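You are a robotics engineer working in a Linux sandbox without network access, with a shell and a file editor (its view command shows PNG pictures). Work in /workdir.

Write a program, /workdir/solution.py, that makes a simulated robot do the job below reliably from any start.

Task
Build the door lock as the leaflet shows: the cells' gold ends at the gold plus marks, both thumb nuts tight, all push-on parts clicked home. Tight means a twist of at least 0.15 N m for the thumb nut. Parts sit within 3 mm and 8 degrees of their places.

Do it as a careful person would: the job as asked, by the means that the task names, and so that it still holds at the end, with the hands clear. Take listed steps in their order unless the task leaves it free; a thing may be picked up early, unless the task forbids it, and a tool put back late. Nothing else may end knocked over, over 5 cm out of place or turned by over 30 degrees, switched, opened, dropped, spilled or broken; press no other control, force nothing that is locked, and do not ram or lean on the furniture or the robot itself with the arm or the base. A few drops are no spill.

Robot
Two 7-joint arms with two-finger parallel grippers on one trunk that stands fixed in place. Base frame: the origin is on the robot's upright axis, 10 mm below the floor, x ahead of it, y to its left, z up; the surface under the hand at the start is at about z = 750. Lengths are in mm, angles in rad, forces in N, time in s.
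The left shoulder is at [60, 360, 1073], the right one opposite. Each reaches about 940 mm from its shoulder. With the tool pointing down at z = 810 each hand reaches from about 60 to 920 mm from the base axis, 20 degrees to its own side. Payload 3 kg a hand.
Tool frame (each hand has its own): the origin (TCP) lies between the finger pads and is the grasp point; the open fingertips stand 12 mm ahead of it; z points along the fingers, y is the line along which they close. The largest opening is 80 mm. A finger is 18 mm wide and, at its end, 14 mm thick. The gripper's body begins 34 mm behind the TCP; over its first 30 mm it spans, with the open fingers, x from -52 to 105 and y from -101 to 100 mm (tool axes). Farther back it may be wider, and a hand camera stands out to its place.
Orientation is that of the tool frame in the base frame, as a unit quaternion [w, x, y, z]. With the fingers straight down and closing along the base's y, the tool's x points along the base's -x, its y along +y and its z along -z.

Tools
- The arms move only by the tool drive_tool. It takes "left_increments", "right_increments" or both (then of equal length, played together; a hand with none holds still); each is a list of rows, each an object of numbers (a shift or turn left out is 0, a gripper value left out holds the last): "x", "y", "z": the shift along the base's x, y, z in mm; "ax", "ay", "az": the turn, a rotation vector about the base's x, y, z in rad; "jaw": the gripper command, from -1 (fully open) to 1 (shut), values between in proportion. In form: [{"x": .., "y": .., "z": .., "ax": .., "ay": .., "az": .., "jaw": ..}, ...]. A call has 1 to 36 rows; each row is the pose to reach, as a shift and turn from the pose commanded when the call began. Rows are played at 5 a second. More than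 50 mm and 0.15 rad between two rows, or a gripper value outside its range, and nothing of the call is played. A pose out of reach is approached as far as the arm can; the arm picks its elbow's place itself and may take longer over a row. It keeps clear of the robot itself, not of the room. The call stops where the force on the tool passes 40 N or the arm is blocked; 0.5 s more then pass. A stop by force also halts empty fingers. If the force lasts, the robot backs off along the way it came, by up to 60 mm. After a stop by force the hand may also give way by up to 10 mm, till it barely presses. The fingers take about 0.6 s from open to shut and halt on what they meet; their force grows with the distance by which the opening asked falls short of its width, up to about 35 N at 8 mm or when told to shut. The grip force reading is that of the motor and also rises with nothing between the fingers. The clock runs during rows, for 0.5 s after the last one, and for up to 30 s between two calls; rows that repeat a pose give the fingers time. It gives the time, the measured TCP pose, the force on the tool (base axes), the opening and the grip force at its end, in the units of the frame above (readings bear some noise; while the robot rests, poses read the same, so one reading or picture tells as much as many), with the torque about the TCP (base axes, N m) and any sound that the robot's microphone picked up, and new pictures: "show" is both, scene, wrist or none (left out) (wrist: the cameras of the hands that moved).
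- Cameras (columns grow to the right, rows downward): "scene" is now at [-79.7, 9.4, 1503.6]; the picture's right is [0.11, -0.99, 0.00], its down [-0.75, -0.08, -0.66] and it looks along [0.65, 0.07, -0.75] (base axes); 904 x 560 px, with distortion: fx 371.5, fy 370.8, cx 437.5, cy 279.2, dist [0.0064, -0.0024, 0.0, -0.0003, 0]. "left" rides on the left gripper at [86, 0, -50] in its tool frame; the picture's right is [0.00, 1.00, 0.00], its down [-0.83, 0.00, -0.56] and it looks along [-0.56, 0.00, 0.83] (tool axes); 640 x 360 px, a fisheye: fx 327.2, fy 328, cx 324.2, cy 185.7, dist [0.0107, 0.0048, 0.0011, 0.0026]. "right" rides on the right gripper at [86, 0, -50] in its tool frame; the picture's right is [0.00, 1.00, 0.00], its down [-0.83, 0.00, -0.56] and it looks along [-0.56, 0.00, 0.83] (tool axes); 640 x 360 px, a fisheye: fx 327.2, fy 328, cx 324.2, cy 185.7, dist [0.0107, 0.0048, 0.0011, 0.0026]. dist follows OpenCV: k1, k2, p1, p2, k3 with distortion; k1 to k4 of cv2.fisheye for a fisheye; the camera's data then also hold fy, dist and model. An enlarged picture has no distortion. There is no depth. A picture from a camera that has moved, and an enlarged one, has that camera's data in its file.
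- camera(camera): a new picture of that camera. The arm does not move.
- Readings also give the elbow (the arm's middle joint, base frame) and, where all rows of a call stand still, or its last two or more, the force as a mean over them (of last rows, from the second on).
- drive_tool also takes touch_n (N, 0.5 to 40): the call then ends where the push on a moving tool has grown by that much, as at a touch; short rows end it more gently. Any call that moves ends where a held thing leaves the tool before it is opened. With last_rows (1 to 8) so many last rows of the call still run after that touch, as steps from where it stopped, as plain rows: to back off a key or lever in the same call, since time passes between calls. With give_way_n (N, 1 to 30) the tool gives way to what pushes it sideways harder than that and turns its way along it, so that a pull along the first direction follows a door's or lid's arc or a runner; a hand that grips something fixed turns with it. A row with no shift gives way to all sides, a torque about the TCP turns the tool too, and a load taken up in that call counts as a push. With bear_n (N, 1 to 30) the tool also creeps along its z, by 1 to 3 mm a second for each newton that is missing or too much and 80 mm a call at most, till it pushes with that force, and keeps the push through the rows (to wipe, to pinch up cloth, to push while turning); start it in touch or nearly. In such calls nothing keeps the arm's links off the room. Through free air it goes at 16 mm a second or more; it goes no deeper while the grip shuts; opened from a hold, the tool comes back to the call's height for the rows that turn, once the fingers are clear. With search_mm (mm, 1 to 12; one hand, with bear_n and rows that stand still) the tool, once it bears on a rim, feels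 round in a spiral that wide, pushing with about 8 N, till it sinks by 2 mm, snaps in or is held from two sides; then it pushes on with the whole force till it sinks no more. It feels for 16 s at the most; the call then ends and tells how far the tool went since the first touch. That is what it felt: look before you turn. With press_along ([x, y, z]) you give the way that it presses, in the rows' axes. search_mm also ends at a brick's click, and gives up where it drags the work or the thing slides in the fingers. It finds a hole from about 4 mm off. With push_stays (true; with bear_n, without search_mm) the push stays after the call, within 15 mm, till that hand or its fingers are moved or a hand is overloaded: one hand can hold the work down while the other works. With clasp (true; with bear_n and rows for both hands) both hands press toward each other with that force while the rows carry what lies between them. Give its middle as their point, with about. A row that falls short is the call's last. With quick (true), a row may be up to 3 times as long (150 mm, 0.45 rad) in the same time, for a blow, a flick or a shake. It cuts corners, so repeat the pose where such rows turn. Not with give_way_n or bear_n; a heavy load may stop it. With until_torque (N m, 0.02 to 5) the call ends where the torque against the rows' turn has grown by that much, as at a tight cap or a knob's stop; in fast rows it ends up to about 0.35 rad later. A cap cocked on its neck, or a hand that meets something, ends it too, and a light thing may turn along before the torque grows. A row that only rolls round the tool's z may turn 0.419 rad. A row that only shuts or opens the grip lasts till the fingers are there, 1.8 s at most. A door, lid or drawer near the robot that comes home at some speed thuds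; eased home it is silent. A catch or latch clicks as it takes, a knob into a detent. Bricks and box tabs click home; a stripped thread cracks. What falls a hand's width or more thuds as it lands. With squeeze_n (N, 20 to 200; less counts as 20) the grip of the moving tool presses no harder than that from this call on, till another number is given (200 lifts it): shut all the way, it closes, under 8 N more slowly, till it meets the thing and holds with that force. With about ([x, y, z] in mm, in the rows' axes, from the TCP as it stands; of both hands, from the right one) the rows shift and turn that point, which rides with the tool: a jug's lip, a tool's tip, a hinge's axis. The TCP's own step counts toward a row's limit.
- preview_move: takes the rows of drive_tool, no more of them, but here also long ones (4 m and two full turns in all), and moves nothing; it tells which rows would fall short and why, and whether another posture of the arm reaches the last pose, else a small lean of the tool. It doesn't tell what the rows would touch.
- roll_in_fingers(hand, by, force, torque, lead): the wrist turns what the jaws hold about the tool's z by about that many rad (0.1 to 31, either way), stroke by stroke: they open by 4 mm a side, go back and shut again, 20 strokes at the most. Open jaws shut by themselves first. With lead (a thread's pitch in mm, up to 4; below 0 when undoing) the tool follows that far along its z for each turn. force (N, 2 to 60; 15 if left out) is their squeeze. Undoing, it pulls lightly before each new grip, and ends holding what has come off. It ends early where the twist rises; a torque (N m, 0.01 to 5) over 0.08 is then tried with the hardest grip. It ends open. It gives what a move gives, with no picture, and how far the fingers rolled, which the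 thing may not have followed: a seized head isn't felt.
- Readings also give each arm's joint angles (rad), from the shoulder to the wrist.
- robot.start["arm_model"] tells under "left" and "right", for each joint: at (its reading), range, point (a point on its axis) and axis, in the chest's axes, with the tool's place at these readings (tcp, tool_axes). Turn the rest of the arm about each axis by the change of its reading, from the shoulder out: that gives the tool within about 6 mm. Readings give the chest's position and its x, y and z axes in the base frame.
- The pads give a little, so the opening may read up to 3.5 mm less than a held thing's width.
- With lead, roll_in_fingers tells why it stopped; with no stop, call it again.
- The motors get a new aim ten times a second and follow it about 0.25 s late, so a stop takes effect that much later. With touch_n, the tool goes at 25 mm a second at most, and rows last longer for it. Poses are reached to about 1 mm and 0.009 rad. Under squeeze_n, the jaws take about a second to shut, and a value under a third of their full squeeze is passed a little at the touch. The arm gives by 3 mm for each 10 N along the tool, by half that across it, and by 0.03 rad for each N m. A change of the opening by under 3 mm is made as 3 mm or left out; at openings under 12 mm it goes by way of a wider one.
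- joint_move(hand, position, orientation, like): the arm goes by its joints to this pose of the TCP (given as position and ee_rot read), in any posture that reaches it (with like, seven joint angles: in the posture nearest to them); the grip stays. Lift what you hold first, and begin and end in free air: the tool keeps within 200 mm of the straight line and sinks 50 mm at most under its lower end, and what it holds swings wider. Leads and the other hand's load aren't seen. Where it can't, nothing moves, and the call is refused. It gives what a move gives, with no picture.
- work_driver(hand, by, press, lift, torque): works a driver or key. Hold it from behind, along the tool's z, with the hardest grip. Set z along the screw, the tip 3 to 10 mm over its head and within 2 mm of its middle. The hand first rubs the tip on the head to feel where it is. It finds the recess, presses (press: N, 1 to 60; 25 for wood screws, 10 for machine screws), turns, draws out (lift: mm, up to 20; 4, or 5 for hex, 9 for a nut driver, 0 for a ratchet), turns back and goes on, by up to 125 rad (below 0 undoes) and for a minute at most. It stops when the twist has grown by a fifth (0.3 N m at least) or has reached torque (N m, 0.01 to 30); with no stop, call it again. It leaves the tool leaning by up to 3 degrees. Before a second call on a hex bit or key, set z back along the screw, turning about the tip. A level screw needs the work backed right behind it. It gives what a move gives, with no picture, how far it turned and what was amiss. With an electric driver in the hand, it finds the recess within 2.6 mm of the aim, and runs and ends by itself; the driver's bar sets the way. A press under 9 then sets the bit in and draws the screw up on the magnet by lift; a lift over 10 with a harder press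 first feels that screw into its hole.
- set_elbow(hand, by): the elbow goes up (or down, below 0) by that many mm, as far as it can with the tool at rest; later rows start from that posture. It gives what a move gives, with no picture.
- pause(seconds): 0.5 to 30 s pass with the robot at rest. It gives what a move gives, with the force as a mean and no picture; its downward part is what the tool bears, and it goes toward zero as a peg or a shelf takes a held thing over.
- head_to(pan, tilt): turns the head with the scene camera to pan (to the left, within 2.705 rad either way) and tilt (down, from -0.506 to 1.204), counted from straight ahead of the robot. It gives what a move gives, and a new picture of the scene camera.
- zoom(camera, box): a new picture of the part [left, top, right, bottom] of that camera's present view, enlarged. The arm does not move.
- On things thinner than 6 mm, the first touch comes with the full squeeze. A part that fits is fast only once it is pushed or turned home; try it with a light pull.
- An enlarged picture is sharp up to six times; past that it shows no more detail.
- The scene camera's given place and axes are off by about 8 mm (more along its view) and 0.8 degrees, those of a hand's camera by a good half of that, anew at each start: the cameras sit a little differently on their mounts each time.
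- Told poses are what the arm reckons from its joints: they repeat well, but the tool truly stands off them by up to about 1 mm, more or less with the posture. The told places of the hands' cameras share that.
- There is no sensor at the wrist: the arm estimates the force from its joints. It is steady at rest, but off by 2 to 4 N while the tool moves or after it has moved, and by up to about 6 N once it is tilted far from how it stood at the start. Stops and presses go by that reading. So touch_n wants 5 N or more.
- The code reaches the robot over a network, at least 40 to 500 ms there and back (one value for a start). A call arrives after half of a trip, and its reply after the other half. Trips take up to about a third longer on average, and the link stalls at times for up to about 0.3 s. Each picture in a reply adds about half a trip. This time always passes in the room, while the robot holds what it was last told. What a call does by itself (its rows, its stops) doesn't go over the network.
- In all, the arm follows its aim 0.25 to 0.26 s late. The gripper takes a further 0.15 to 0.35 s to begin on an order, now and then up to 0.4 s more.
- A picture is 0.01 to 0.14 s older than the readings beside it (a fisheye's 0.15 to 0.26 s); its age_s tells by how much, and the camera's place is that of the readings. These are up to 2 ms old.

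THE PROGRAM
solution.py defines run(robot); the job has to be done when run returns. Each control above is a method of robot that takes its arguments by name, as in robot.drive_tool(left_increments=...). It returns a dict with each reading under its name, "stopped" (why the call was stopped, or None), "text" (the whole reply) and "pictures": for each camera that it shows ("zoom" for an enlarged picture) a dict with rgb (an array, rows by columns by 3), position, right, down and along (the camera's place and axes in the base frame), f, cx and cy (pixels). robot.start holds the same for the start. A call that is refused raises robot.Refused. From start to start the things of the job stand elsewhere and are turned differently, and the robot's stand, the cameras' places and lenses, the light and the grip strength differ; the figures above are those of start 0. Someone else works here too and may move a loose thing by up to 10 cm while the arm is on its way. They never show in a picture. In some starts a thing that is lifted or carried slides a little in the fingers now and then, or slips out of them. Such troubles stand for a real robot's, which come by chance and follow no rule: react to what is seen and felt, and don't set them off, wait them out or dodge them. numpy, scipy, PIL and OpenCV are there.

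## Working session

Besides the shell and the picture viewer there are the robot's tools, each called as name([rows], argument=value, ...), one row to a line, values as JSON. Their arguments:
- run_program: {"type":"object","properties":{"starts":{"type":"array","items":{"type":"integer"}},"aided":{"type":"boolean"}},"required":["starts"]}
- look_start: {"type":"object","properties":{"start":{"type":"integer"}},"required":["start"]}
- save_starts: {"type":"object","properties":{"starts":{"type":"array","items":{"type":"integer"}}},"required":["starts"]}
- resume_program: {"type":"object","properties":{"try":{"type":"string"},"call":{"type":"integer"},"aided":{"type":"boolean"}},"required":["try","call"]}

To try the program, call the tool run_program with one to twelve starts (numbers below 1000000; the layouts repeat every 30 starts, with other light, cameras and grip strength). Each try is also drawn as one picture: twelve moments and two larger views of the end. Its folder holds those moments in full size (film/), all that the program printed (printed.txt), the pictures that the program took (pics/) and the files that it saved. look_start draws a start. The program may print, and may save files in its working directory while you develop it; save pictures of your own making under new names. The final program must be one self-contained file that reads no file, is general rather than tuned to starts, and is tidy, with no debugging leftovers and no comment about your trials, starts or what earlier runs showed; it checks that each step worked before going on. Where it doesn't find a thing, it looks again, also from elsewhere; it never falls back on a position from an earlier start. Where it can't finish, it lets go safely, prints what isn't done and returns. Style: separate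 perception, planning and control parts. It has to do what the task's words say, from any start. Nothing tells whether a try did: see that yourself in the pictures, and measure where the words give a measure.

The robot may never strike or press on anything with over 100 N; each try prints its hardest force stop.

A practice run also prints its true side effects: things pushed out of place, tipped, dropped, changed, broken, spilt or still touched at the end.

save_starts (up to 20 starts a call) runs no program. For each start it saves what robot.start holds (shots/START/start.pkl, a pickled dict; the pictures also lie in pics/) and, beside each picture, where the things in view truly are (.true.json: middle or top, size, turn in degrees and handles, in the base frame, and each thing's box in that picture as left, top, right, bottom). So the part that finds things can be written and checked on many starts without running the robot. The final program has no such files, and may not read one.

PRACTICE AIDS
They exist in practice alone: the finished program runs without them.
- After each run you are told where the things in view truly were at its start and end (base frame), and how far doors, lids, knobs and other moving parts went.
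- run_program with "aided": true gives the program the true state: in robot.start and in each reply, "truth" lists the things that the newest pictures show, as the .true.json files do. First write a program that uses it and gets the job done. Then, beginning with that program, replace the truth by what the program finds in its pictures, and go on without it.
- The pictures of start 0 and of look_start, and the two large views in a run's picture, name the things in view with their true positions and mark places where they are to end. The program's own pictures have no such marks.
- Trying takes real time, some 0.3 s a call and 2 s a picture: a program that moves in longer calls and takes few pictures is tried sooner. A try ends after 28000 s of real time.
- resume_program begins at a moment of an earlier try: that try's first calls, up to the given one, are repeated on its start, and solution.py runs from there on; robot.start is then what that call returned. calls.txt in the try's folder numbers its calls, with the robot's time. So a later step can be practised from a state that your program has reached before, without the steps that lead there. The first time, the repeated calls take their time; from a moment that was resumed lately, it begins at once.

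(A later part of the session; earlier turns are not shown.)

run_program(starts=[19,20,21,22,23,24,25,26,27,28,29,44])

```text
start 19: the program ran to its end; ended at 1360 s after 741 calls; force stops 0; side effects: none; picture: runs/031_start19/film.png
truly, at the start (base frame, mm): door lock case middle [721.0, -29.0, 767.0], turned -33.0 degrees; steel deadbolt middle [449.0, -13.0, 757.0], turned -148.0 degrees; black spindle gear middle [775.0, 151.0, 765.0], turned 47.0 degrees; white drive gear middle [449.0, 106.0, 757.0], turned -143.0 degrees; yellow worm gear middle [873.0, 269.0, 757.0], turned 28.0 degrees; green circuit board middle [733.0, 313.0, 754.0], turned -175.0 degrees; gear cover middle [646.0, 154.0, 760.0], turned -82.0 degrees; penlight cell middle [642.0, -205.0, 758.0], turned -79.0 degrees; penlight cell middle [648.0, -237.0, 758.0], turned -79.0 degrees; penlight cell middle [654.0, -269.0, 758.0], turned -79.0 degrees; penlight cell middle [660.0, -302.0, 758.0], turned -79.0 degrees; small motor middle [573.0, 374.0, 755.0], turned -21.0 degrees; red heat sensor middle [603.0, 275.0, 753.0], turned 150.0 degrees; thumb nut middle [437.0, -195.0, 753.0], turned -171.0 degrees; thumb nut middle [521.0, -263.0, 753.0], turned -88.0 degrees; bronze knob middle [614.0, -550.0, 755.0], turned 52.0 degrees
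truly, at the end (base frame, mm): door lock case middle [621.0, 1.0, 767.0], turned -5.0 degrees; steel deadbolt middle [547.0, 43.0, 762.0], turned -6.0 degrees; black spindle gear middle [564.0, 4.0, 770.0], turned 19.0 degrees; white drive gear middle [599.0, 1.0, 762.0], turned -54.0 degrees; yellow worm gear middle [615.0, -18.0, 762.0], turned -61.0 degrees; green circuit board middle [613.0, 37.0, 762.0], turned -6.0 degrees; gear cover middle [580.0, 4.0, 774.0], turned -6.0 degrees; penlight cell middle [654.0, -23.0, 759.0], turned -6.0 degrees; penlight cell middle [689.0, -26.0, 759.0], turned -5.0 degrees; penlight cell middle [672.0, -25.0, 759.0], turned 175.0 degrees; penlight cell middle [707.0, -28.0, 759.0], turned 175.0 degrees; small motor middle [598.0, -37.0, 760.0], turned -5.0 degrees; red heat sensor middle [555.0, -34.0, 761.0], turned -36.0 degrees; thumb nut middle [529.0, -33.0, 783.0], turned 89.0 degrees; thumb nut middle [627.0, 8.0, 783.0], turned -174.0 degrees; bronze knob middle [564.0, 4.0, 786.0], turned 103.0 degrees
#741 The door lock is built.

start 20: the program ran to its end; ended at 1182 s after 744 calls; force stops 0; side effects: none; picture: runs/031_start20/film.png
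truly, at the start (base frame, mm): door lock case middle [629.0, -8.0, 756.0], turned -170.0 degrees; steel deadbolt middle [610.0, 441.0, 746.0], turned 11.0 degrees; black spindle gear middle [772.0, 405.0, 755.0], turned 145.0 degrees; white drive gear middle [642.0, 373.0, 745.0], turned 80.0 degrees; yellow worm gear middle [669.0, 166.0, 745.0], turned -68.0 degrees; green circuit board middle [742.0, 295.0, 742.0], turned 118.0 degrees; gear cover middle [882.0, 195.0, 749.0], turned 12.0 degrees; penlight cell middle [731.0, -144.0, 746.0], turned -87.0 degrees; penlight cell middle [733.0, -177.0, 746.0], turned -87.0 degrees; penlight cell middle [735.0, -210.0, 746.0], turned -87.0 degrees; penlight cell middle [737.0, -243.0, 746.0], turned -87.0 degrees; small motor middle [644.0, 259.0, 744.0], turned 51.0 degrees; red heat sensor middle [479.0, 239.0, 742.0], turned -101.0 degrees; thumb nut middle [659.0, -202.0, 742.0], turned 124.0 degrees; thumb nut middle [531.0, -286.0, 742.0], turned 55.0 degrees; bronze knob middle [814.0, -391.0, 744.0], turned 36.0 degrees
truly, at the end (base frame, mm): door lock case middle [630.0, -9.0, 756.0], turned -171.0 degrees; steel deadbolt middle [719.0, -32.0, 751.0], turned -171.0 degrees; black spindle gear middle [690.0, 3.0, 760.0], turned 105.0 degrees; white drive gear middle [652.0, -3.0, 751.0], turned 91.0 degrees; yellow worm gear middle [630.0, 13.0, 751.0], turned -137.0 degrees; green circuit board middle [649.0, -44.0, 751.0], turned -171.0 degrees; gear cover middle [675.0, -2.0, 764.0], turned -171.0 degrees; penlight cell middle [590.0, 8.0, 748.0], turned -171.0 degrees; penlight cell middle [571.0, 5.0, 748.0], turned 9.0 degrees; penlight cell middle [553.0, 2.0, 748.0], turned -171.0 degrees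; penlight cell middle [534.0, -1.0, 748.0], turned 9.0 degrees; small motor middle [644.0, 36.0, 749.0], turned -170.0 degrees; red heat sensor middle [689.0, 45.0, 750.0], turned -51.0 degrees; thumb nut middle [716.0, 51.0, 773.0], turned -30.0 degrees; thumb nut middle [626.0, -18.0, 773.0], turned -98.0 degrees; bronze knob middle [690.0, 3.0, 777.0], turned 74.0 degrees
#744 The door lock is built.

start 21: the program ran to its end; ended at 1460 s after 717 calls; force stops 0; side effects: none; picture: runs/031_start21/film.png
truly, at the start (base frame, mm): door lock case middle [810.0, 22.0, 763.0], turned -118.0 degrees; steel deadbolt middle [644.0, 169.0, 753.0], turned -80.0 degrees; black spindle gear middle [512.0, 310.0, 762.0], turned -178.0 degrees; white drive gear middle [824.0, 292.0, 753.0], turned -103.0 degrees; yellow worm gear middle [524.0, 63.0, 753.0], turned 72.0 degrees; green circuit board middle [584.0, 466.0, 750.0], turned 67.0 degrees; gear cover middle [713.0, 424.0, 756.0], turned -9.0 degrees; penlight cell middle [684.0, -144.0, 754.0], turned -78.0 degrees; penlight cell middle [692.0, -179.0, 754.0], turned -78.0 degrees; penlight cell middle [699.0, -213.0, 754.0], turned -78.0 degrees; penlight cell middle [706.0, -248.0, 754.0], turned -78.0 degrees; small motor middle [753.0, 192.0, 751.0], turned -74.0 degrees; red heat sensor middle [527.0, 359.0, 749.0], turned -150.0 degrees; thumb nut middle [514.0, -12.0, 749.0], turned 154.0 degrees; thumb nut middle [577.0, -217.0, 749.0], turned -78.0 degrees; bronze knob middle [611.0, -318.0, 752.0], turned 166.0 degrees
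truly, at the end (base frame, mm): door lock case middle [441.0, 140.0, 763.0], turned -119.0 degrees; steel deadbolt middle [509.0, 190.0, 758.0], turned -119.0 degrees; black spindle gear middle [466.0, 190.0, 766.0], turned 168.0 degrees; white drive gear middle [449.0, 159.0, 758.0], turned -136.0 degrees; yellow worm gear middle [426.0, 153.0, 758.0], turned 95.0 degrees; green circuit board middle [477.0, 134.0, 758.0], turned -119.0 degrees; gear cover middle [461.0, 175.0, 770.0], turned -119.0 degrees; penlight cell middle [407.0, 120.0, 755.0], turned -119.0 degrees; penlight cell middle [398.0, 104.0, 755.0], turned 61.0 degrees; penlight cell middle [390.0, 89.0, 755.0], turned -119.0 degrees; penlight cell middle [381.0, 74.0, 755.0], turned 61.0 degrees; small motor middle [416.0, 176.0, 756.0], turned -119.0 degrees; red heat sensor middle [435.0, 213.0, 757.0], turned 92.0 degrees; thumb nut middle [445.0, 131.0, 778.0], turned -41.0 degrees; thumb nut middle [447.0, 236.0, 778.0], turned 117.0 degrees; bronze knob middle [466.0, 190.0, 782.0], turned -147.0 degrees
#717 The door lock is built.

start 22: the program ran to its end; ended at 1514 s after 874 calls; force stops 0; side effects: none; picture: runs/031_start22/film.png
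truly, at the start (base frame, mm): door lock case middle [643.0, 177.0, 760.0], turned -83.0 degrees; steel deadbolt middle [573.0, 565.0, 750.0], turned 162.0 degrees; black spindle gear middle [562.0, 685.0, 759.0], turned -133.0 degrees; white drive gear middle [516.0, 265.0, 750.0], turned -21.0 degrees; yellow worm gear middle [467.0, 269.0, 750.0], turned -155.0 degrees; green circuit board middle [645.0, 576.0, 747.0], turned 82.0 degrees; gear cover middle [621.0, 408.0, 753.0], turned 165.0 degrees; penlight cell middle [600.0, -11.0, 752.0], turned -95.0 degrees; penlight cell middle [598.0, -44.0, 752.0], turned -95.0 degrees; penlight cell middle [595.0, -77.0, 752.0], turned -95.0 degrees; penlight cell middle [592.0, -110.0, 752.0], turned -95.0 degrees; small motor middle [535.0, 147.0, 748.0], turned 12.0 degrees; red heat sensor middle [399.0, 145.0, 747.0], turned -135.0 degrees; thumb nut middle [687.0, -5.0, 747.0], turned -74.0 degrees; thumb nut middle [461.0, 7.0, 747.0], turned 105.0 degrees; bronze knob middle [801.0, -200.0, 749.0], turned -70.0 degrees
truly, at the end (base frame, mm): door lock case middle [387.0, -66.0, 760.0], turned -87.0 degrees; steel deadbolt middle [418.0, 11.0, 755.0], turned -87.0 degrees; black spindle gear middle [383.0, -11.0, 763.0], turned 131.0 degrees; white drive gear middle [384.0, -46.0, 755.0], turned -72.0 degrees; yellow worm gear middle [367.0, -63.0, 755.0], turned 174.0 degrees; green circuit board middle [420.0, -52.0, 756.0], turned -87.0 degrees; gear cover middle [386.0, -26.0, 767.0], turned -88.0 degrees; penlight cell middle [371.0, -152.0, 752.0], turned 93.0 degrees; penlight cell middle [369.0, -118.0, 752.0], turned 93.0 degrees; penlight cell middle [370.0, -135.0, 752.0], turned -87.0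 degrees; penlight cell middle [368.0, -101.0, 752.0], turned -87.0 degrees; small motor middle [348.0, -48.0, 753.0], turned -88.0 degrees; red heat sensor middle [344.0, -7.0, 754.0], turned 132.0 degrees; thumb nut middle [395.0, -71.0, 775.0], turned 155.0 degrees; thumb nut middle [342.0, 18.0, 775.0], turned 18.0 degrees; bronze knob middle [383.0, -11.0, 778.0], turned -53.0 degrees
#874 The door lock is built.

start 23: the program ran to its end; ended at 1366 s after 717 calls; force stops 0; side effects: none; picture: runs/031_start23/film.png
truly, at the start (base frame, mm): door lock case middle [640.0, 170.0, 758.0], turned -86.0 degrees; steel deadbolt middle [851.0, 491.0, 748.0], turned -153.0 degrees; black spindle gear middle [403.0, 146.0, 757.0], turned -123.0 degrees; white drive gear middle [525.0, 25.0, 748.0], turned -149.0 degrees; yellow worm gear middle [584.0, 547.0, 748.0], turned -22.0 degrees; green circuit board middle [707.0, 534.0, 744.0], turned 144.0 degrees; gear cover middle [672.0, 406.0, 751.0], turned -67.0 degrees; penlight cell middle [674.0, -65.0, 749.0], turned -97.0 degrees; penlight cell middle [670.0, -98.0, 749.0], turned -97.0 degrees; penlight cell middle [666.0, -132.0, 749.0], turned -97.0 degrees; penlight cell middle [662.0, -166.0, 749.0], turned -97.0 degrees; small motor middle [388.0, 252.0, 746.0], turned 136.0 degrees; red heat sensor middle [805.0, 120.0, 744.0], turned 104.0 degrees; thumb nut middle [456.0, 56.0, 744.0], turned 3.0 degrees; thumb nut middle [418.0, -129.0, 744.0], turned -132.0 degrees; bronze knob middle [805.0, -265.0, 746.0], turned -115.0 degrees
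truly, at the end (base frame, mm): door lock case middle [598.0, 100.0, 758.0], turned -58.0 degrees; steel deadbolt middle [584.0, 190.0, 753.0], turned -57.0 degrees; black spindle gear middle [564.0, 150.0, 762.0], turned -119.0 degrees; white drive gear middle [584.0, 118.0, 753.0], turned -107.0 degrees; yellow worm gear middle [578.0, 92.0, 753.0], turned -68.0 degrees; green circuit board middle [623.0, 131.0, 754.0], turned -58.0 degrees; gear cover middle [574.0, 137.0, 766.0], turned -58.0 degrees; penlight cell middle [608.0, 42.0, 750.0], turned 123.0 degrees; penlight cell middle [619.0, 26.0, 750.0], turned -58.0 degrees; penlight cell middle [599.0, 57.0, 750.0], turned -57.0 degrees; penlight cell middle [629.0, 11.0, 750.0], turned 122.0 degrees; small motor middle [551.0, 95.0, 751.0], turned -58.0 degrees; thumb nut middle [608.0, 100.0, 775.0], turned 5.0 degrees; thumb nut middle [510.0, 155.0, 775.0], turned -115.0 degrees; bronze knob middle [564.0, 150.0, 779.0], turned -83.0 degrees; green push button middle [622.0, 131.0, 772.0], turned -19.0 degrees
#717 The door lock is built.

start 24: the program ran to its end; ended at 1419 s after 833 calls; force stops 0; side effects: none; picture: runs/031_start24/film.png
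truly, at the start (base frame, mm): door lock case middle [664.0, 59.0, 752.0], turned -85.0 degrees; steel deadbolt middle [586.0, 385.0, 742.0], turned 163.0 degrees; black spindle gear middle [401.0, 391.0, 751.0], turned -78.0 degrees; white drive gear middle [785.0, 172.0, 741.0], turned -150.0 degrees; yellow worm gear middle [663.0, 223.0, 741.0], turned 179.0 degrees; green circuit board middle [778.0, 109.0, 738.0], turned 153.0 degrees; gear cover middle [894.0, 418.0, 745.0], turned -134.0 degrees; penlight cell middle [768.0, -84.0, 743.0], turned -84.0 degrees; penlight cell middle [772.0, -119.0, 743.0], turned -84.0 degrees; penlight cell middle [775.0, -154.0, 743.0], turned -84.0 degrees; penlight cell middle [779.0, -189.0, 743.0], turned -84.0 degrees; small motor middle [646.0, 289.0, 740.0], turned -49.0 degrees; red heat sensor middle [467.0, 142.0, 738.0], turned -106.0 degrees; thumb nut middle [532.0, 87.0, 738.0], turned 25.0 degrees; thumb nut middle [642.0, -176.0, 738.0], turned -141.0 degrees; bronze knob middle [819.0, 16.0, 740.0], turned -178.0 degrees
truly, at the end (base frame, mm): door lock case middle [621.0, -3.0, 752.0], turned -115.0 degrees; steel deadbolt middle [688.0, 55.0, 747.0], turned -115.0 degrees; black spindle gear middle [644.0, 51.0, 756.0], turned -121.0 degrees; white drive gear middle [629.0, 17.0, 746.0], turned -164.0 degrees; yellow worm gear middle [605.0, 9.0, 746.0], turned 145.0 degrees; green circuit board middle [659.0, -8.0, 747.0], turned -115.0 degrees; gear cover middle [640.0, 36.0, 760.0], turned -115.0 degrees; penlight cell middle [586.0, -27.0, 744.0], turned -116.0 degrees; penlight cell middle [578.0, -43.0, 744.0], turned 65.0 degrees; penlight cell middle [571.0, -60.0, 744.0], turned -115.0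 degrees; penlight cell middle [564.0, -76.0, 744.0], turned 65.0 degrees; small motor middle [593.0, 33.0, 745.0], turned -115.0 degrees; red heat sensor middle [610.0, 74.0, 746.0], turned -134.0 degrees; thumb nut middle [621.0, 98.0, 768.0], turned -9.0 degrees; thumb nut middle [626.0, -12.0, 768.0], turned -156.0 degrees; bronze knob middle [644.0, 51.0, 772.0], turned 171.0 degrees
#833 The door lock is built.

start 25: the program ran to its end; ended at 1281 s after 799 calls; force stops 1, the hardest at 55 N; side effects: none; picture: runs/031_start25/film.png
truly, at the start (base frame, mm): door lock case middle [620.0, -58.0, 757.0], turned -2.0 degrees; steel deadbolt middle [524.0, 103.0, 746.0], turned -99.0 degrees; black spindle gear middle [598.0, 249.0, 755.0], turned 24.0 degrees; white drive gear middle [812.0, -32.0, 746.0], turned 151.0 degrees; yellow worm gear middle [697.0, 143.0, 746.0], turned 136.0 degrees; green circuit board middle [829.0, 312.0, 742.0], turned -160.0 degrees; gear cover middle [816.0, 96.0, 749.0], turned -179.0 degrees; penlight cell middle [720.0, -157.0, 747.0], turned -81.0 degrees; penlight cell middle [725.0, -189.0, 747.0], turned -81.0 degrees; penlight cell middle [730.0, -220.0, 747.0], turned -81.0 degrees; penlight cell middle [734.0, -251.0, 747.0], turned -81.0 degrees; small motor middle [742.0, 306.0, 744.0], turned 34.0 degrees; red heat sensor middle [696.0, 266.0, 742.0], turned 116.0 degrees; thumb nut middle [651.0, -177.0, 742.0], turned -74.0 degrees; thumb nut middle [454.0, -238.0, 742.0], turned -66.0 degrees; bronze knob middle [807.0, -468.0, 744.0], turned -86.0 degrees
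truly, at the end (base frame, mm): door lock case middle [559.0, -39.0, 757.0], turned -1.0 degrees; steel deadbolt middle [475.0, 1.0, 751.0], turned -1.0 degrees; black spindle gear middle [497.0, -39.0, 761.0], turned -7.0 degrees; white drive gear middle [536.0, -40.0, 751.0], turned 162.0 degrees; yellow worm gear middle [554.0, -60.0, 751.0], turned 78.0 degrees; green circuit board middle [546.0, -1.0, 752.0], turned -1.0 degrees; gear cover middle [513.0, -38.0, 765.0], turned -1.0 degrees; penlight cell middle [615.0, -63.0, 748.0], turned 179.0 degrees; penlight cell middle [635.0, -63.0, 748.0], turned -1.0 degrees; penlight cell middle [597.0, -62.0, 748.0], turned -1.0 degrees; penlight cell middle [654.0, -64.0, 748.0], turned 179.0 degrees; small motor middle [537.0, -81.0, 749.0], turned -1.0 degrees; red heat sensor middle [490.0, -82.0, 750.0], turned -4.0 degrees; thumb nut middle [565.0, -31.0, 774.0], turned 123.0 degrees; thumb nut middle [463.0, -82.0, 774.0], turned 140.0 degrees; bronze knob middle [497.0, -39.0, 777.0], turned -47.0 degrees
#799 The door lock is built.

start 26: the program ran to its end; ended at 1525 s after 908 calls; force stops 0; side effects: none; picture: runs/031_start26/film.png
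truly, at the start (base frame, mm): door lock case middle [662.0, 9.0, 753.0], turned 86.0 degrees; steel deadbolt middle [613.0, 225.0, 744.0], turned -175.0 degrees; black spindle gear middle [854.0, 456.0, 752.0], turned 88.0 degrees; white drive gear middle [551.0, 124.0, 744.0], turned -150.0 degrees; yellow worm gear middle [669.0, 168.0, 744.0], turned 24.0 degrees; green circuit board middle [749.0, 402.0, 741.0], turned -25.0 degrees; gear cover middle [843.0, 200.0, 747.0], turned -115.0 degrees; penlight cell middle [595.0, -126.0, 745.0], turned -97.0 degrees; penlight cell middle [591.0, -160.0, 745.0], turned -97.0 degrees; penlight cell middle [586.0, -194.0, 745.0], turned -97.0 degrees; penlight cell middle [582.0, -228.0, 745.0], turned -97.0 degrees; small motor middle [454.0, 185.0, 742.0], turned 34.0 degrees; red heat sensor middle [652.0, 286.0, 740.0], turned -35.0 degrees; thumb nut middle [425.0, -15.0, 740.0], turned -173.0 degrees; thumb nut middle [454.0, -70.0, 740.0], turned 131.0 degrees; bronze knob middle [521.0, -43.0, 743.0], turned 14.0 degrees
truly, at the end (base frame, mm): door lock case middle [667.0, 8.0, 753.0], turned 86.0 degrees; steel deadbolt middle [628.0, -64.0, 749.0], turned 86.0 degrees; black spindle gear middle [665.0, -46.0, 757.0], turned 59.0 degrees; white drive gear middle [667.0, -12.0, 748.0], turned -161.0 degrees; yellow worm gear middle [685.0, 3.0, 748.0], turned 18.0 degrees; green circuit board middle [632.0, -1.0, 749.0], turned 86.0 degrees; gear cover middle [663.0, -31.0, 760.0], turned 86.0 degrees; penlight cell middle [690.0, 40.0, 746.0], turned 86.0 degrees; penlight cell middle [693.0, 91.0, 746.0], turned -94.0 degrees; penlight cell middle [692.0, 73.0, 746.0], turned 86.0 degrees; penlight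 cell middle [691.0, 57.0, 746.0], turned -93.0 degrees; small motor middle [703.0, -13.0, 747.0], turned 86.0 degrees; red heat sensor middle [702.0, -54.0, 748.0], turned -143.0 degrees; thumb nut middle [660.0, 14.0, 768.0], turned 165.0 degrees; thumb nut middle [701.0, -78.0, 768.0], turned 80.0 degrees; bronze knob middle [665.0, -46.0, 772.0], turned -4.0 degrees
#908 The door lock is built.

start 27: the program ran to its end; ended at 1557 s after 876 calls; force stops 0; side effects: none; picture: runs/031_start27/film.png
truly, at the start (base frame, mm): door lock case middle [524.0, 70.0, 767.0], turned 171.0 degrees; steel deadbolt middle [387.0, 263.0, 756.0], turned 89.0 degrees; black spindle gear middle [794.0, 2.0, 765.0], turned 95.0 degrees; white drive gear middle [485.0, 195.0, 756.0], turned -143.0 degrees; yellow worm gear middle [551.0, 349.0, 756.0], turned -135.0 degrees; green circuit board middle [699.0, 346.0, 753.0], turned 146.0 degrees; gear cover middle [475.0, 480.0, 759.0], turned -13.0 degrees; penlight cell middle [659.0, -177.0, 757.0], turned -90.0 degrees; penlight cell middle [659.0, -211.0, 757.0], turned -90.0 degrees; penlight cell middle [659.0, -245.0, 757.0], turned -90.0 degrees; penlight cell middle [659.0, -279.0, 757.0], turned -90.0 degrees; small motor middle [683.0, 165.0, 754.0], turned -1.0 degrees; red heat sensor middle [744.0, 248.0, 753.0], turned 74.0 degrees; thumb nut middle [479.0, -123.0, 753.0], turned -50.0 degrees; thumb nut middle [675.0, -326.0, 753.0], turned -108.0 degrees; bronze knob middle [511.0, -43.0, 755.0], turned -163.0 degrees
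truly, at the end (base frame, mm): door lock case middle [523.0, 71.0, 767.0], turned 172.0 degrees; steel deadbolt middle [597.0, 24.0, 761.0], turned 172.0 degrees; black spindle gear middle [581.0, 64.0, 770.0], turned 110.0 degrees; white drive gear middle [545.0, 70.0, 761.0], turned -57.0 degrees; yellow worm gear middle [530.0, 91.0, 761.0], turned -109.0 degrees; green circuit board middle [530.0, 33.0, 762.0], turned 172.0 degrees; gear cover middle [565.0, 65.0, 774.0], turned 172.0 degrees; penlight cell middle [456.0, 103.0, 759.0], turned 172.0 degrees; penlight cell middle [438.0, 106.0, 759.0], turned -8.0 degrees; penlight cell middle [473.0, 101.0, 759.0], turned -8.0 degrees; penlight cell middle [492.0, 98.0, 759.0], turned 172.0 degrees; small motor middle [549.0, 108.0, 760.0], turned 171.0 degrees; red heat sensor middle [592.0, 103.0, 761.0], turned -36.0 degrees; thumb nut middle [516.0, 64.0, 783.0], turned -124.0 degrees; thumb nut middle [618.0, 100.0, 783.0], turned -170.0 degrees; bronze knob middle [581.0, 64.0, 786.0], turned -141.0 degrees
#876 The door lock is built.

start 28: the program ran to its end; ended at 1926 s after 1044 calls; force stops 0; side effects: none; picture: runs/031_start28/film.png
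truly, at the start (base frame, mm): door lock case middle [695.0, -88.0, 768.0], turned 157.0 degrees; steel deadbolt middle [679.0, 411.0, 757.0], turned 99.0 degrees; black spindle gear middle [345.0, 309.0, 766.0], turned -58.0 degrees; white drive gear middle [523.0, 106.0, 757.0], turned 151.0 degrees; yellow worm gear middle [601.0, 341.0, 757.0], turned -148.0 degrees; green circuit board middle [751.0, 82.0, 753.0], turned -55.0 degrees; gear cover middle [774.0, 220.0, 760.0], turned 116.0 degrees; penlight cell middle [629.0, -226.0, 758.0], turned -96.0 degrees; penlight cell middle [626.0, -259.0, 758.0], turned -96.0 degrees; penlight cell middle [622.0, -293.0, 758.0], turned -96.0 degrees; penlight cell middle [618.0, -326.0, 758.0], turned -96.0 degrees; small motor middle [884.0, 366.0, 755.0], turned -125.0 degrees; red heat sensor middle [595.0, 78.0, 753.0], turned 79.0 degrees; thumb nut middle [514.0, -189.0, 753.0], turned 96.0 degrees; thumb nut middle [528.0, -272.0, 753.0], turned -78.0 degrees; bronze knob middle [602.0, -503.0, 756.0], turned 143.0 degrees
truly, at the end (base frame, mm): door lock case middle [583.0, -66.0, 768.0], turned 157.0 degrees; steel deadbolt middle [645.0, -133.0, 762.0], turned 156.0 degrees; black spindle gear middle [640.0, -87.0, 771.0], turned -95.0 degrees; white drive gear middle [605.0, -73.0, 762.0], turned -138.0 degrees; yellow worm gear middle [595.0, -48.0, 762.0], turned -124.0 degrees; green circuit board middle [580.0, -104.0, 763.0], turned 157.0 degrees; gear cover middle [624.0, -83.0, 775.0], turned 157.0 degrees; penlight cell middle [541.0, -22.0, 759.0], turned -21.0 degrees; penlight cell middle [525.0, -15.0, 759.0], turned 157.0 degrees; penlight cell middle [507.0, -8.0, 759.0], turned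 -23.0 degrees; penlight cell middle [558.0, -30.0, 759.0], turned 157.0 degrees; red heat sensor middle [661.0, -52.0, 761.0], turned -97.0 degrees; thumb nut middle [575.0, -71.0, 784.0], turned 101.0 degrees; thumb nut middle [686.0, -61.0, 784.0], turned -60.0 degrees; bronze knob middle [640.0, -87.0, 788.0], turned 180.0 degrees; green push button middle [580.0, -105.0, 781.0], turned 53.0 degrees
#1044 The door lock is built.

start 29: the program ran to its end; ended at 1486 s after 805 calls; force stops 0; side effects: none; picture: runs/031_start29/film.png
truly, at the start (base frame, mm): door lock case middle [739.0, -160.0, 759.0], turned -125.0 degrees; steel deadbolt middle [506.0, 251.0, 749.0], turned -13.0 degrees; black spindle gear middle [733.0, 7.0, 758.0], turned 177.0 degrees; white drive gear middle [603.0, 78.0, 749.0], turned 29.0 degrees; yellow worm gear middle [681.0, 97.0, 749.0], turned -54.0 degrees; green circuit board middle [838.0, 278.0, 746.0], turned 52.0 degrees; gear cover middle [778.0, 106.0, 752.0], turned -97.0 degrees; penlight cell middle [634.0, -317.0, 751.0], turned -97.0 degrees; penlight cell middle [630.0, -348.0, 751.0], turned -97.0 degrees; penlight cell middle [627.0, -379.0, 751.0], turned -97.0 degrees; penlight cell middle [623.0, -410.0, 751.0], turned -97.0 degrees; small motor middle [717.0, 391.0, 748.0], turned 66.0 degrees; red heat sensor middle [488.0, -48.0, 746.0], turned 53.0 degrees; thumb nut middle [563.0, -193.0, 746.0], turned -130.0 degrees; thumb nut middle [567.0, -290.0, 746.0], turned 26.0 degrees; bronze knob middle [585.0, -125.0, 748.0], turned 171.0 degrees
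truly, at the end (base frame, mm): door lock case middle [441.0, -202.0, 759.0], turned -94.0 degrees; steel deadbolt middle [481.0, -129.0, 754.0], turned -94.0 degrees; black spindle gear middle [444.0, -147.0, 763.0], turned 150.0 degrees; white drive gear middle [441.0, -182.0, 754.0], turned 53.0 degrees; yellow worm gear middle [422.0, -198.0, 754.0], turned -83.0 degrees; green circuit board middle [476.0, -194.0, 755.0], turned -94.0 degrees; gear cover middle [444.0, -163.0, 766.0], turned -94.0 degrees; penlight cell middle [416.0, -252.0, 752.0], turned 86.0 degrees; penlight cell middle [418.0, -234.0, 752.0], turned -94.0 degrees; penlight cell middle [414.0, -286.0, 752.0], turned 86.0 degrees; penlight cell middle [416.0, -269.0, 752.0], turned -94.0 degrees; small motor middle [404.0, -180.0, 753.0], turned -94.0 degrees; red heat sensor middle [406.0, -139.0, 753.0], turned 133.0 degrees; thumb nut middle [407.0, -114.0, 774.0], turned -17.0 degrees; thumb nut middle [449.0, -208.0, 774.0], turned 137.0 degrees; bronze knob middle [444.0, -147.0, 778.0], turned 169.0 degrees
#805 The door lock is built.

start 44: the program ran to its end; ended at 844 s after 398 calls; force stops 0; side effects: none; picture: runs/031_start44/film.png
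truly, at the start (base frame, mm): door lock case middle [716.0, -4.0, 762.0], turned -80.0 degrees; steel deadbolt middle [537.0, 143.0, 752.0], turned 176.0 degrees; black spindle gear middle [688.0, 281.0, 761.0], turned 113.0 degrees; white drive gear middle [871.0, 54.0, 752.0], turned 121.0 degrees; yellow worm gear middle [683.0, 177.0, 752.0], turned 72.0 degrees; green circuit board middle [894.0, 170.0, 749.0], turned -101.0 degrees; gear cover middle [940.0, 346.0, 755.0], turned 161.0 degrees; penlight cell middle [596.0, -164.0, 753.0], turned -94.0 degrees; penlight cell middle [594.0, -195.0, 753.0], turned -94.0 degrees; penlight cell middle [592.0, -227.0, 753.0], turned -94.0 degrees; penlight cell middle [590.0, -258.0, 753.0], turned -94.0 degrees; small motor middle [824.0, 435.0, 750.0], turned -101.0 degrees; red heat sensor middle [721.0, 174.0, 749.0], turned 163.0 degrees; thumb nut middle [541.0, -99.0, 749.0], turned 148.0 degrees; thumb nut middle [506.0, -260.0, 749.0], turned -14.0 degrees; bronze knob middle [771.0, -232.0, 751.0], turned 54.0 degrees
truly, at the end (base frame, mm): door lock case middle [641.0, 0.0, 762.0], turned -81.0 degrees; steel deadbolt middle [663.0, 83.0, 757.0], turned -80.0 degrees; black spindle gear middle [629.0, 55.0, 766.0], turned 105.0 degrees; white drive gear middle [635.0, 20.0, 757.0], turned 100.0 degrees; yellow worm gear middle [621.0, -1.0, 757.0], turned 43.0 degrees; green circuit board middle [673.0, 17.0, 758.0], turned -80.0 degrees; gear cover middle [940.0, 346.0, 755.0], turned 161.0 degrees; penlight cell middle [596.0, -164.0, 753.0], turned -94.0 degrees; penlight cell middle [594.0, -195.0, 753.0], turned -94.0 degrees; penlight cell middle [592.0, -227.0, 753.0], turned -94.0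 degrees; penlight cell middle [590.0, -258.0, 753.0], turned -94.0 degrees; small motor middle [599.0, 13.0, 755.0], turned -81.0 degrees; red heat sensor middle [590.0, 55.0, 756.0], turned -32.0 degrees; thumb nut middle [541.0, -99.0, 749.0], turned 148.0 degrees; thumb nut middle [506.0, -260.0, 749.0], turned -14.0 degrees; bronze knob middle [771.0, -232.0, 751.0], turned 54.0 degrees
#398 Not done: gear cover, thumb nut, thumb nut, button, knob, re
```

```bash
cd /workdir && cp -r src dev/src_031; for s in 19 20 21 22 23 24 25 26 27 28 29 44; do echo "=== $s"; grep -E "Setback|DROP|hunt|sighting|stopped in|twist False|sunk.*False" runs/031_start$s/trace.txt | grep -v "! drive.*left the tool" | cut -c1-150 | head -12; done; cat /tmp/hunt.log; ls dev/hunts | wc -l
```

```text
=== 19
#36 90s    DROP case [628.5, 7.5, 803.2]
#36 95s Setback in fitting the circuit board: the right arm was stopped: stopped in row 14 (right hand): the held thing left the tool; the commanded p
#37 95s    DROP None [419.5, 500.0, 1119.6]
#37 96s Setback in fitting the circuit board: the right arm was stopped: stopped in row 1 (right hand): the held thing left the tool; the commanded po
#73 164s      sighting 30.0
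#243 500s      sighting 30.0
#471 911s      sunk button False [ 0.7 -0.2  2.3]
=== 20
#53 108s      sighting 30.0
#207 355s      sighting 60.0
#500 800s    DROP relay [589.2, -121.3, 798.4]
#500 804s Setback in fitting the relay: the right arm was stopped: stopped in row 14 (right hand): the held thing left the tool; the commanded pose is
#517 837s   hunt relay [ 595. -139.] 14s at [ 624. -120.    8.] tilt 0.06 sup 0.69 col 0.99
=== 21
#67 173s      sighting 30.0
#206 450s      sighting 30.0
#331 703s Setback in fitting the thumb nut: the thumb nut is not where it was
#701 1424s      sighting 30.0
=== 22
#160 319s    DROP sensor [348.1, 32.4, 812.9]
#160 322s Setback in fitting the sensor: the right arm was stopped: stopped in row 12 (right hand): the held thing left the tool; the commanded pose i
#178 361s   hunt sensor [353.  50.] 2s at [361.  67.   8.] tilt 0.01 sup 0.88 col 0.97
#464 808s Setback in fitting the button: the button slid in the fingers
#488 861s   hunt button [500.  81.] 3s at [500.  86.   6.] tilt 0.51 sup 0.83 col 1.00
#697 1182s    DROP cell [466.1, -118.4, 820.3]
#697 1185s Setback in fitting the cell: the left arm was stopped: stopped in row 13 (left hand): the held thing left the tool; the commanded pose is n
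#700 1194s Setback in fitting the cell: the cell slipped out of the fingers
#717 1237s   hunt cell [ 548. -182.] 4s None
#726 1262s   hunt cell [ 480. -119.] 5s at [ 481. -119.    6.] tilt 0.00 sup 0.60 col 1.00
#837 1439s Setback in fitting the battery cover: the battery cover is not where it was
=== 23
#80 189s      sighting 30.0
#236 498s      sighting 30.0
#700 1333s      sighting 30.0
=== 24
#134 265s    DROP sensor [485.2, 167.4, 771.1]
#134 268s Setback in fitting the sensor: the left arm was stopped: stopped in row 10 (left hand): the held thing left the tool; the commanded pose is 
#151 305s   hunt sensor [473. 152.] 2s at [450. 143.   6.] tilt 1.49 sup 0.64 col 0.97
#166 347s   hunt sensor [451. 143.] 2s at [450. 143.   5.] tilt 1.64 sup 0.65 col 1.00
=== 25
#66 139s      sighting 30.0
#237 428s      sighting -60.0
#465 770s Setback in fitting the button: the button is not where it was
#510 850s    ! drive_tool stopped in row 1 (left hand): the force on the tool passed its limit at 55 N (the readings are from after the stop); the com
=== 26
#80 151s Setback in fitting the yellow gear: the yellow gear does not show in its seat
#363 623s      twist False None 3.997 2 [ 0.52  0.87 -0.12  1.54  0.14  0.74  1.03]
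#507 872s      twist False None 3.997 5 [ 0.17  0.9   0.41  1.58 -0.47  0.76 -1.52]
#588 1014s      sunk relay False [0.1 0.7 3.6]
#606 1036s      sunk relay False [ 0.5 -0.5  3.5]
#623 1056s      sunk relay False [-0.3  0.6  3.7]
#624 1057s Setback in fitting the relay: the relay does not go into its seat
#648 1112s   hunt relay [620. 180.] 15s at [619. 181.   6.] tilt 0.03 sup 0.79 col 0.98
=== 27
#54 117s      sighting 30.0
#149 298s    DROP sensor [587.1, 444.2, 787.9]
#149 304s Setback in fitting the sensor: the left arm was stopped: stopped in row 21 (left hand): the held thing left the tool; the commanded pose is 
#150 304s    DROP None [587.2, 444.0, 823.8]
#150 304s Setback in fitting the sensor: the left arm was stopped: stopped in row 1 (left hand): the held thing left the tool; the commanded pose is n
#166 337s   hunt sensor [592. 425.] 2s None
#173 354s   hunt sensor [530.  99.] 4s None
#180 373s   hunt sensor [598.  89.] 4s None
#189 398s   hunt sensor [461. 109.] 3s None
#199 425s   hunt sensor [521.  44.] 4s None
#206 444s   hunt sensor [590.  34.] 4s None
#216 474s   hunt sensor [453.  54.] 4s None
=== 28
#295 556s      sighting -30.0
#296 556s    DROP gear cover [766.8, 144.8, 804.6]
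#296 558s Setback in fitting the gear cover: the left arm was stopped: stopped in row 10 (left hand): the held thing left the tool; the commanded pose
#314 595s   hunt gear cover [749. 138.] 38s at [750. 146.  13.] tilt 0.00 sup 0.77 col 0.67
#321 635s      sighting -30.0
#350 688s Setback in fitting the thumb nut: the case is not where it was
#441 838s      twist False None 3.997 2 [ 0.55  0.82 -0.11  1.59  0.13  0.74  1.04]
#451 865s      twist False None 3.997 2 [ 0.55  0.82 -0.12  1.59  0.13  0.74  1.04]
#623 1144s    DROP relay [491.0, -68.7, 830.3]
#623 1147s Setback in fitting the relay: the left arm was stopped: stopped in row 15 (left hand): the held thing left the tool; the commanded pose is 
#641 1185s   hunt relay [481. -85.] 14s at [ 473. -141.    8.] tilt 0.02 sup 0.77 col 0.95
#665 1240s      sunk relay False [-0.4  0.2  3.9]
=== 29
#69 158s      sighting 30.0
#177 397s Setback in fitting the sensor: the right arm was stopped: stopped in row 8 (right hand): the force on the tool changed by as much as was ask
#305 632s      sighting 30.0
#409 812s      twist False None 3.997 2 [ 0.62  0.31 -0.01  2.62  0.    0.21  1.11]
#419 841s      twist False None 3.997 2 [ 0.66  0.31 -0.03  2.62  0.02  0.21  1.11]
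#764 1404s Setback in fitting the battery cover: the battery cover is not where it was
#790 1463s      sunk battery cover False [-0.9 -0.2  8.9]
=== 44
#82 182s      sighting 30.0
#234 465s Setback in fitting the gear cover: the gear cover is not where it was
#254 511s Setback in fitting the gear cover: the gear cover is not where it was
#275 559s Setback in fitting the gear cover: the gear cover is not where it was
#295 604s Setback in fitting the gear cover: the gear cover is not where it was
#315 650s Setback in fitting the gear cover: the gear cover is not where it was
#336 698s Setback in fitting the gear cover: the gear cover is not where it was
#356 744s Setback in fitting the gear cover: the gear cover is not where it was
#376 790s Setback in fitting the gear cover: the gear cover is not where it was
#397 838s Setback in fitting the gear cover: the gear cover is not where it was
57
```

```bash
cd /workdir && t(){ awk -v a=$2 -v b=$3 '{n=substr($1,2)+0} n>=a&&n<=b' runs/$1/trace.txt | grep -v "settle\|follow_lock\|see_load" | cut -c1-170; echo; }; t 031_start25 495 515; t 031_start26 568 680; t 031_start28 641 690; t 031_start29 172 200; t 031_start27 160 250 | grep -v None; t 031_start44 230 256
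```

```text
#495 832s      spot button [ 0.7  0.  -0. ] 7 sup 0.96 col 1.0
#498 836s      take button [ 0.3 -0.2 -0.4] [ 0  0 -1] sup 0.95
#500 837s      took True width -1.6 34.8
#505 847s        lower 10.7 True [-0.  -0.2  4.1] [ 0.8 -1.4  1.9]
#510 850s    ! drive_tool stopped in row 1 (left hand): the force on the tool passed its limit at 55 N (the readings are from after the stop); the commanded pose is now t
#511 852s        press 33.0 None [-0.3  0.4  0.1] [ 0.4 -0.3  5.2]
#511 852s      sunk button True [-0.3  0.4  0.1]

#570 991s      take relay [ 0.2  1.  -1.1] [0 0 0] sup 0.89
#573 993s      took True width -0.5 31.7
#578 1005s        lower 10.1 True [-0.2  0.1  3.8] [ 0.  -1.6 -0.8]
#581 1007s        press 9.0 None [-0.8 -0.3  3.6] [ 0.2 -2.   0.4]
#582 1009s        lower 6.6 True [0.  0.6 3.5] [-0.1 -0.9  0.6]
#587 1013s        press 16.0 None [-0.5 -0.1  3.6] [-0.2 -1.   1. ]
#588 1014s        lower 6.6 True [0.1 0.7 3.6] [ 0.2 -1.4  0.6]
#588 1014s      sunk relay False [0.1 0.7 3.6]
#594 1024s        lower 10.7 True [0.4 0.1 3.5] [ 0.2 -0.6 -0.8]
#598 1027s        press 9.0 None [-1.1 -0.5  3.5] [ 0.1 -0.8 -0.6]
#599 1029s        lower 6.5 True [-0.9 -0.2  3.5] [ 0.3 -0.9 -0.8]
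#605 1034s        press 16.0 None [-0.1 -0.7  3.6] [-1.2 -0.3 -0.6]
#606 1036s        lower 6.6 True [ 0.5 -0.5  3.5] [-1.1 -1.  -0.4]
#606 1036s      sunk relay False [ 0.5 -0.5  3.5]
#612 1045s        lower 10.9 True [0.  0.2 3.8] [-0.5 -2.   0.9]
#616 1048s        press 9.0 None [-0.3  0.4  3.8] [-0.8 -1.9  0.5]
#617 1050s        lower 6.8 True [0.2 0.6 3.8] [-0.9 -1.9  0.5]
#622 1054s        press 16.0 None [-0.3  0.6  3.5] [ 0.2 -2.2  2.3]
#623 1056s        lower 6.5 True [-0.3  0.6  3.7] [-1.1 -2.8  0.5]
#623 1056s      sunk relay False [-0.3  0.6  3.7]
#624 1057s Setback in fitting the relay: the relay does not go into its seat
#627 1066s        lower 23.0 False [  0.1  -0.1 -22.2] [-1.3 -0.9  3.2]
#641 1078s   survey 7 of 7 lock 1.48 []
#641 1078s == 12 relay real 1609
#648 1112s   hunt relay [620. 180.] 15s at [619. 181.   6.] tilt 0.03 sup 0.79 col 0.98
#648 1112s   move relay left [619. 181. 734.] -> seat lean 0.0 cost 1.7 weak 0.0 w 23 tilt 0.0 0.0
#650 1130s      spot relay [0.2 1.6 1.2] -13 sup 0.96 col 1.0
#653 1134s      take relay [ 0.3 -1.4 -1.6] [ 0  0 -4] sup 0.94
#656 1137s      took True width -0.5 32.1
#661 1147s        lower 11.5 True [ 0.7 -0.5 -0.3] [ 1.2 -1.4  1.2]
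#661 1147s      sunk relay True [ 0.7 -0.5 -0.3]
#667 1157s        lower 11.5 True [-1.1 -0.4  0.4] [ 0.6 -0.9  0.6]
#671 1160s    ! drive_tool heard: snap
#672 1161s        press 33.0 None [-0.6  1.3 -0.7] [ 0.1 -2.   0.7]
#676 1164s      inspect relay [-0.1 -0.  -0.1] [ 6  1 -1] sup 0.84
#676 1164s == 13 buzzer real 1714
#676 1164s   move buzzer right [ 456. -299.  736.] -> seat lean 0.0 cost 4.1 weak 1.6 w 18 tilt 0.0 0.0
#680 1176s      spot buzzer [ 0.2 -1.8 -0.4] -2 sup 0.95 col 1.0

#641 1185s   hunt relay [481. -85.] 14s at [ 473. -141.    8.] tilt 0.02 sup 0.77 col 0.95
#641 1185s   move relay right [ 473. -141.  747.] -> seat lean 0.0 cost 1.7 weak 0.0 w 25 tilt 0.0 0.0
#646 1217s      spot relay [ 0.7  1.2 -0. ] 7 sup 0.99 col 1.0
#649 1221s      take relay [ 0.2 -0.2 -0.2] [ 0  0 -6] sup 0.87
#651 1222s      took True width -0.3 27.1
#656 1232s        lower 11.5 True [-0.6 -0.2  3.9] [-0.2 -0.9 -0.4]
#658 1233s        press 9.0 None [-0.5  0.   3.9] [-0.3 -1.   0.2]
#659 1235s        lower 6.9 True [-0.5 -0.1  3.9] [ 0.2 -0.6 -0.9]
#664 1239s        press 16.0 None [-0.4  0.3  3.9] [-0.1 -0.9 -0.4]
#665 1240s        lower 6.9 True [-0.4  0.2  3.9] [ 0.1 -0.7 -1.1]
#665 1240s      sunk relay False [-0.4  0.2  3.9]
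#671 1251s        lower 11.5 True [ 0.9  0.7 -0.6] [ 0.3 -1.2 -0.1]
#671 1251s      sunk relay True [ 0.9  0.7 -0.6]
#677 1261s        lower 11.5 True [-1.   0.1  0. ] [ 1.4 -0.4  0.7]
#684 1267s        press 33.0 None [-0.9 -0.8  0. ] [1.4 0.3 1. ]
#686 1269s Setback in fitting the relay: the relay did not click

#173 388s   move sensor right [464. -12. 750.] -> [481. -17. 743.] lean 0.44 cost 23.4 weak 14.5 w 11 tilt 1.75 0.37
#175 393s      spot sensor [-0.5 -0.9  2.6] -14 sup 0.78 col 1.0
#177 397s Setback in fitting the sensor: the right arm was stopped: stopped in row 8 (right hand): the force on the tool changed by as much as was asked; the commanded po
#189 411s   survey 14 of 14 lock 1.48 []
#189 411s == 5 sensor real 544
#189 411s   move sensor right [457. -27. 747.] -> [498. -20. 743.] lean 0.94 cost 11.3 weak 6.3 w 11 tilt 1.57 0.19
#192 434s      spot sensor [ 0.4  0.6 -0.4] 0 sup 1.0 col 1.0
#195 438s      take sensor [ 1.6  0.2 -0.1] [0 0 0] sup 0.99
#199 442s      took True width -1.3 35.5

#160 310s   survey 14 of 14 lock 1.46 []
#160 310s == 5 sensor real 489
#216 474s Setback in fitting the sensor: no sensor is in sight
#228 490s   survey 14 of 14 lock 1.43 []
#228 490s == 5 sensor real 663
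#234 516s   hunt sensor [592. 425.] 2s at [593. 449.   6.] tilt 1.62 sup 0.64 col 0.99
#234 516s   move sensor left [586. 443. 754.] -> [618. 439. 749.] lean 0.94 cost 12.7 weak 7.3 w 12 tilt 1.62 0.24
#236 522s      spot sensor [ 0.7  0.4 -0.4] -1 sup 0.83 col 1.0
#239 525s      take sensor [-0.6 -0.1 -0.3] [0 0 0] sup 0.68
#241 527s      took True width -1.5 33.8
#244 539s        lower 33.4 True [  0.4   0.  -31.7] [-0.7 -0.6 -0.1]
#247 542s   move sensor left [620. 440. 748.] -> seat lean 0.0 cost 2.2 weak 0.0 w 12 tilt 0.0 0.0
#249 546s      spot sensor [-1.9 -0.7 -0.5] 3 sup 0.91 col 1.0

#230 456s        lower 12.0 False [ -0.1  -0.7 -12.5] [-0.5  0.7  2.1]
#232 462s   move gear cover left [869. 347. 743.] -> [740. 340. 743.] lean 0.25 cost 3.5 weak 0.0 w 13 tilt 0.0 0.0
#234 465s      spot gear cover [-17.1 -21.5   0.1] -3140 sup 0.26 col 0.5
#234 465s Setback in fitting the gear cover: the gear cover is not where it was
#244 472s   survey 12 of 12 lock 1.46 []
#244 472s == 7 gear cover real 651
#244 472s   move gear cover left [938. 348. 743.] -> [868. 349. 743.] lean 0.7 cost 3.1 weak -0.9 w 0 tilt 0.0 0.0
#247 494s      spot gear cover [-1.2  1.3 -0.5] 0 sup 0.9 col 1.0
#250 502s        lower 12.0 False [  0.2  -0.2 -12.2] [-0.9  0.9  2.5]
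#252 507s   move gear cover left [869. 347. 743.] -> [740. 340. 743.] lean 0.25 cost 3.5 weak 0.0 w 13 tilt 0.0 0.0
#254 511s      spot gear cover [-16.3 -21.1   0.1] -3140 sup 0.26 col 0.5
#254 511s Setback in fitting the gear cover: the gear cover is not where it was
```

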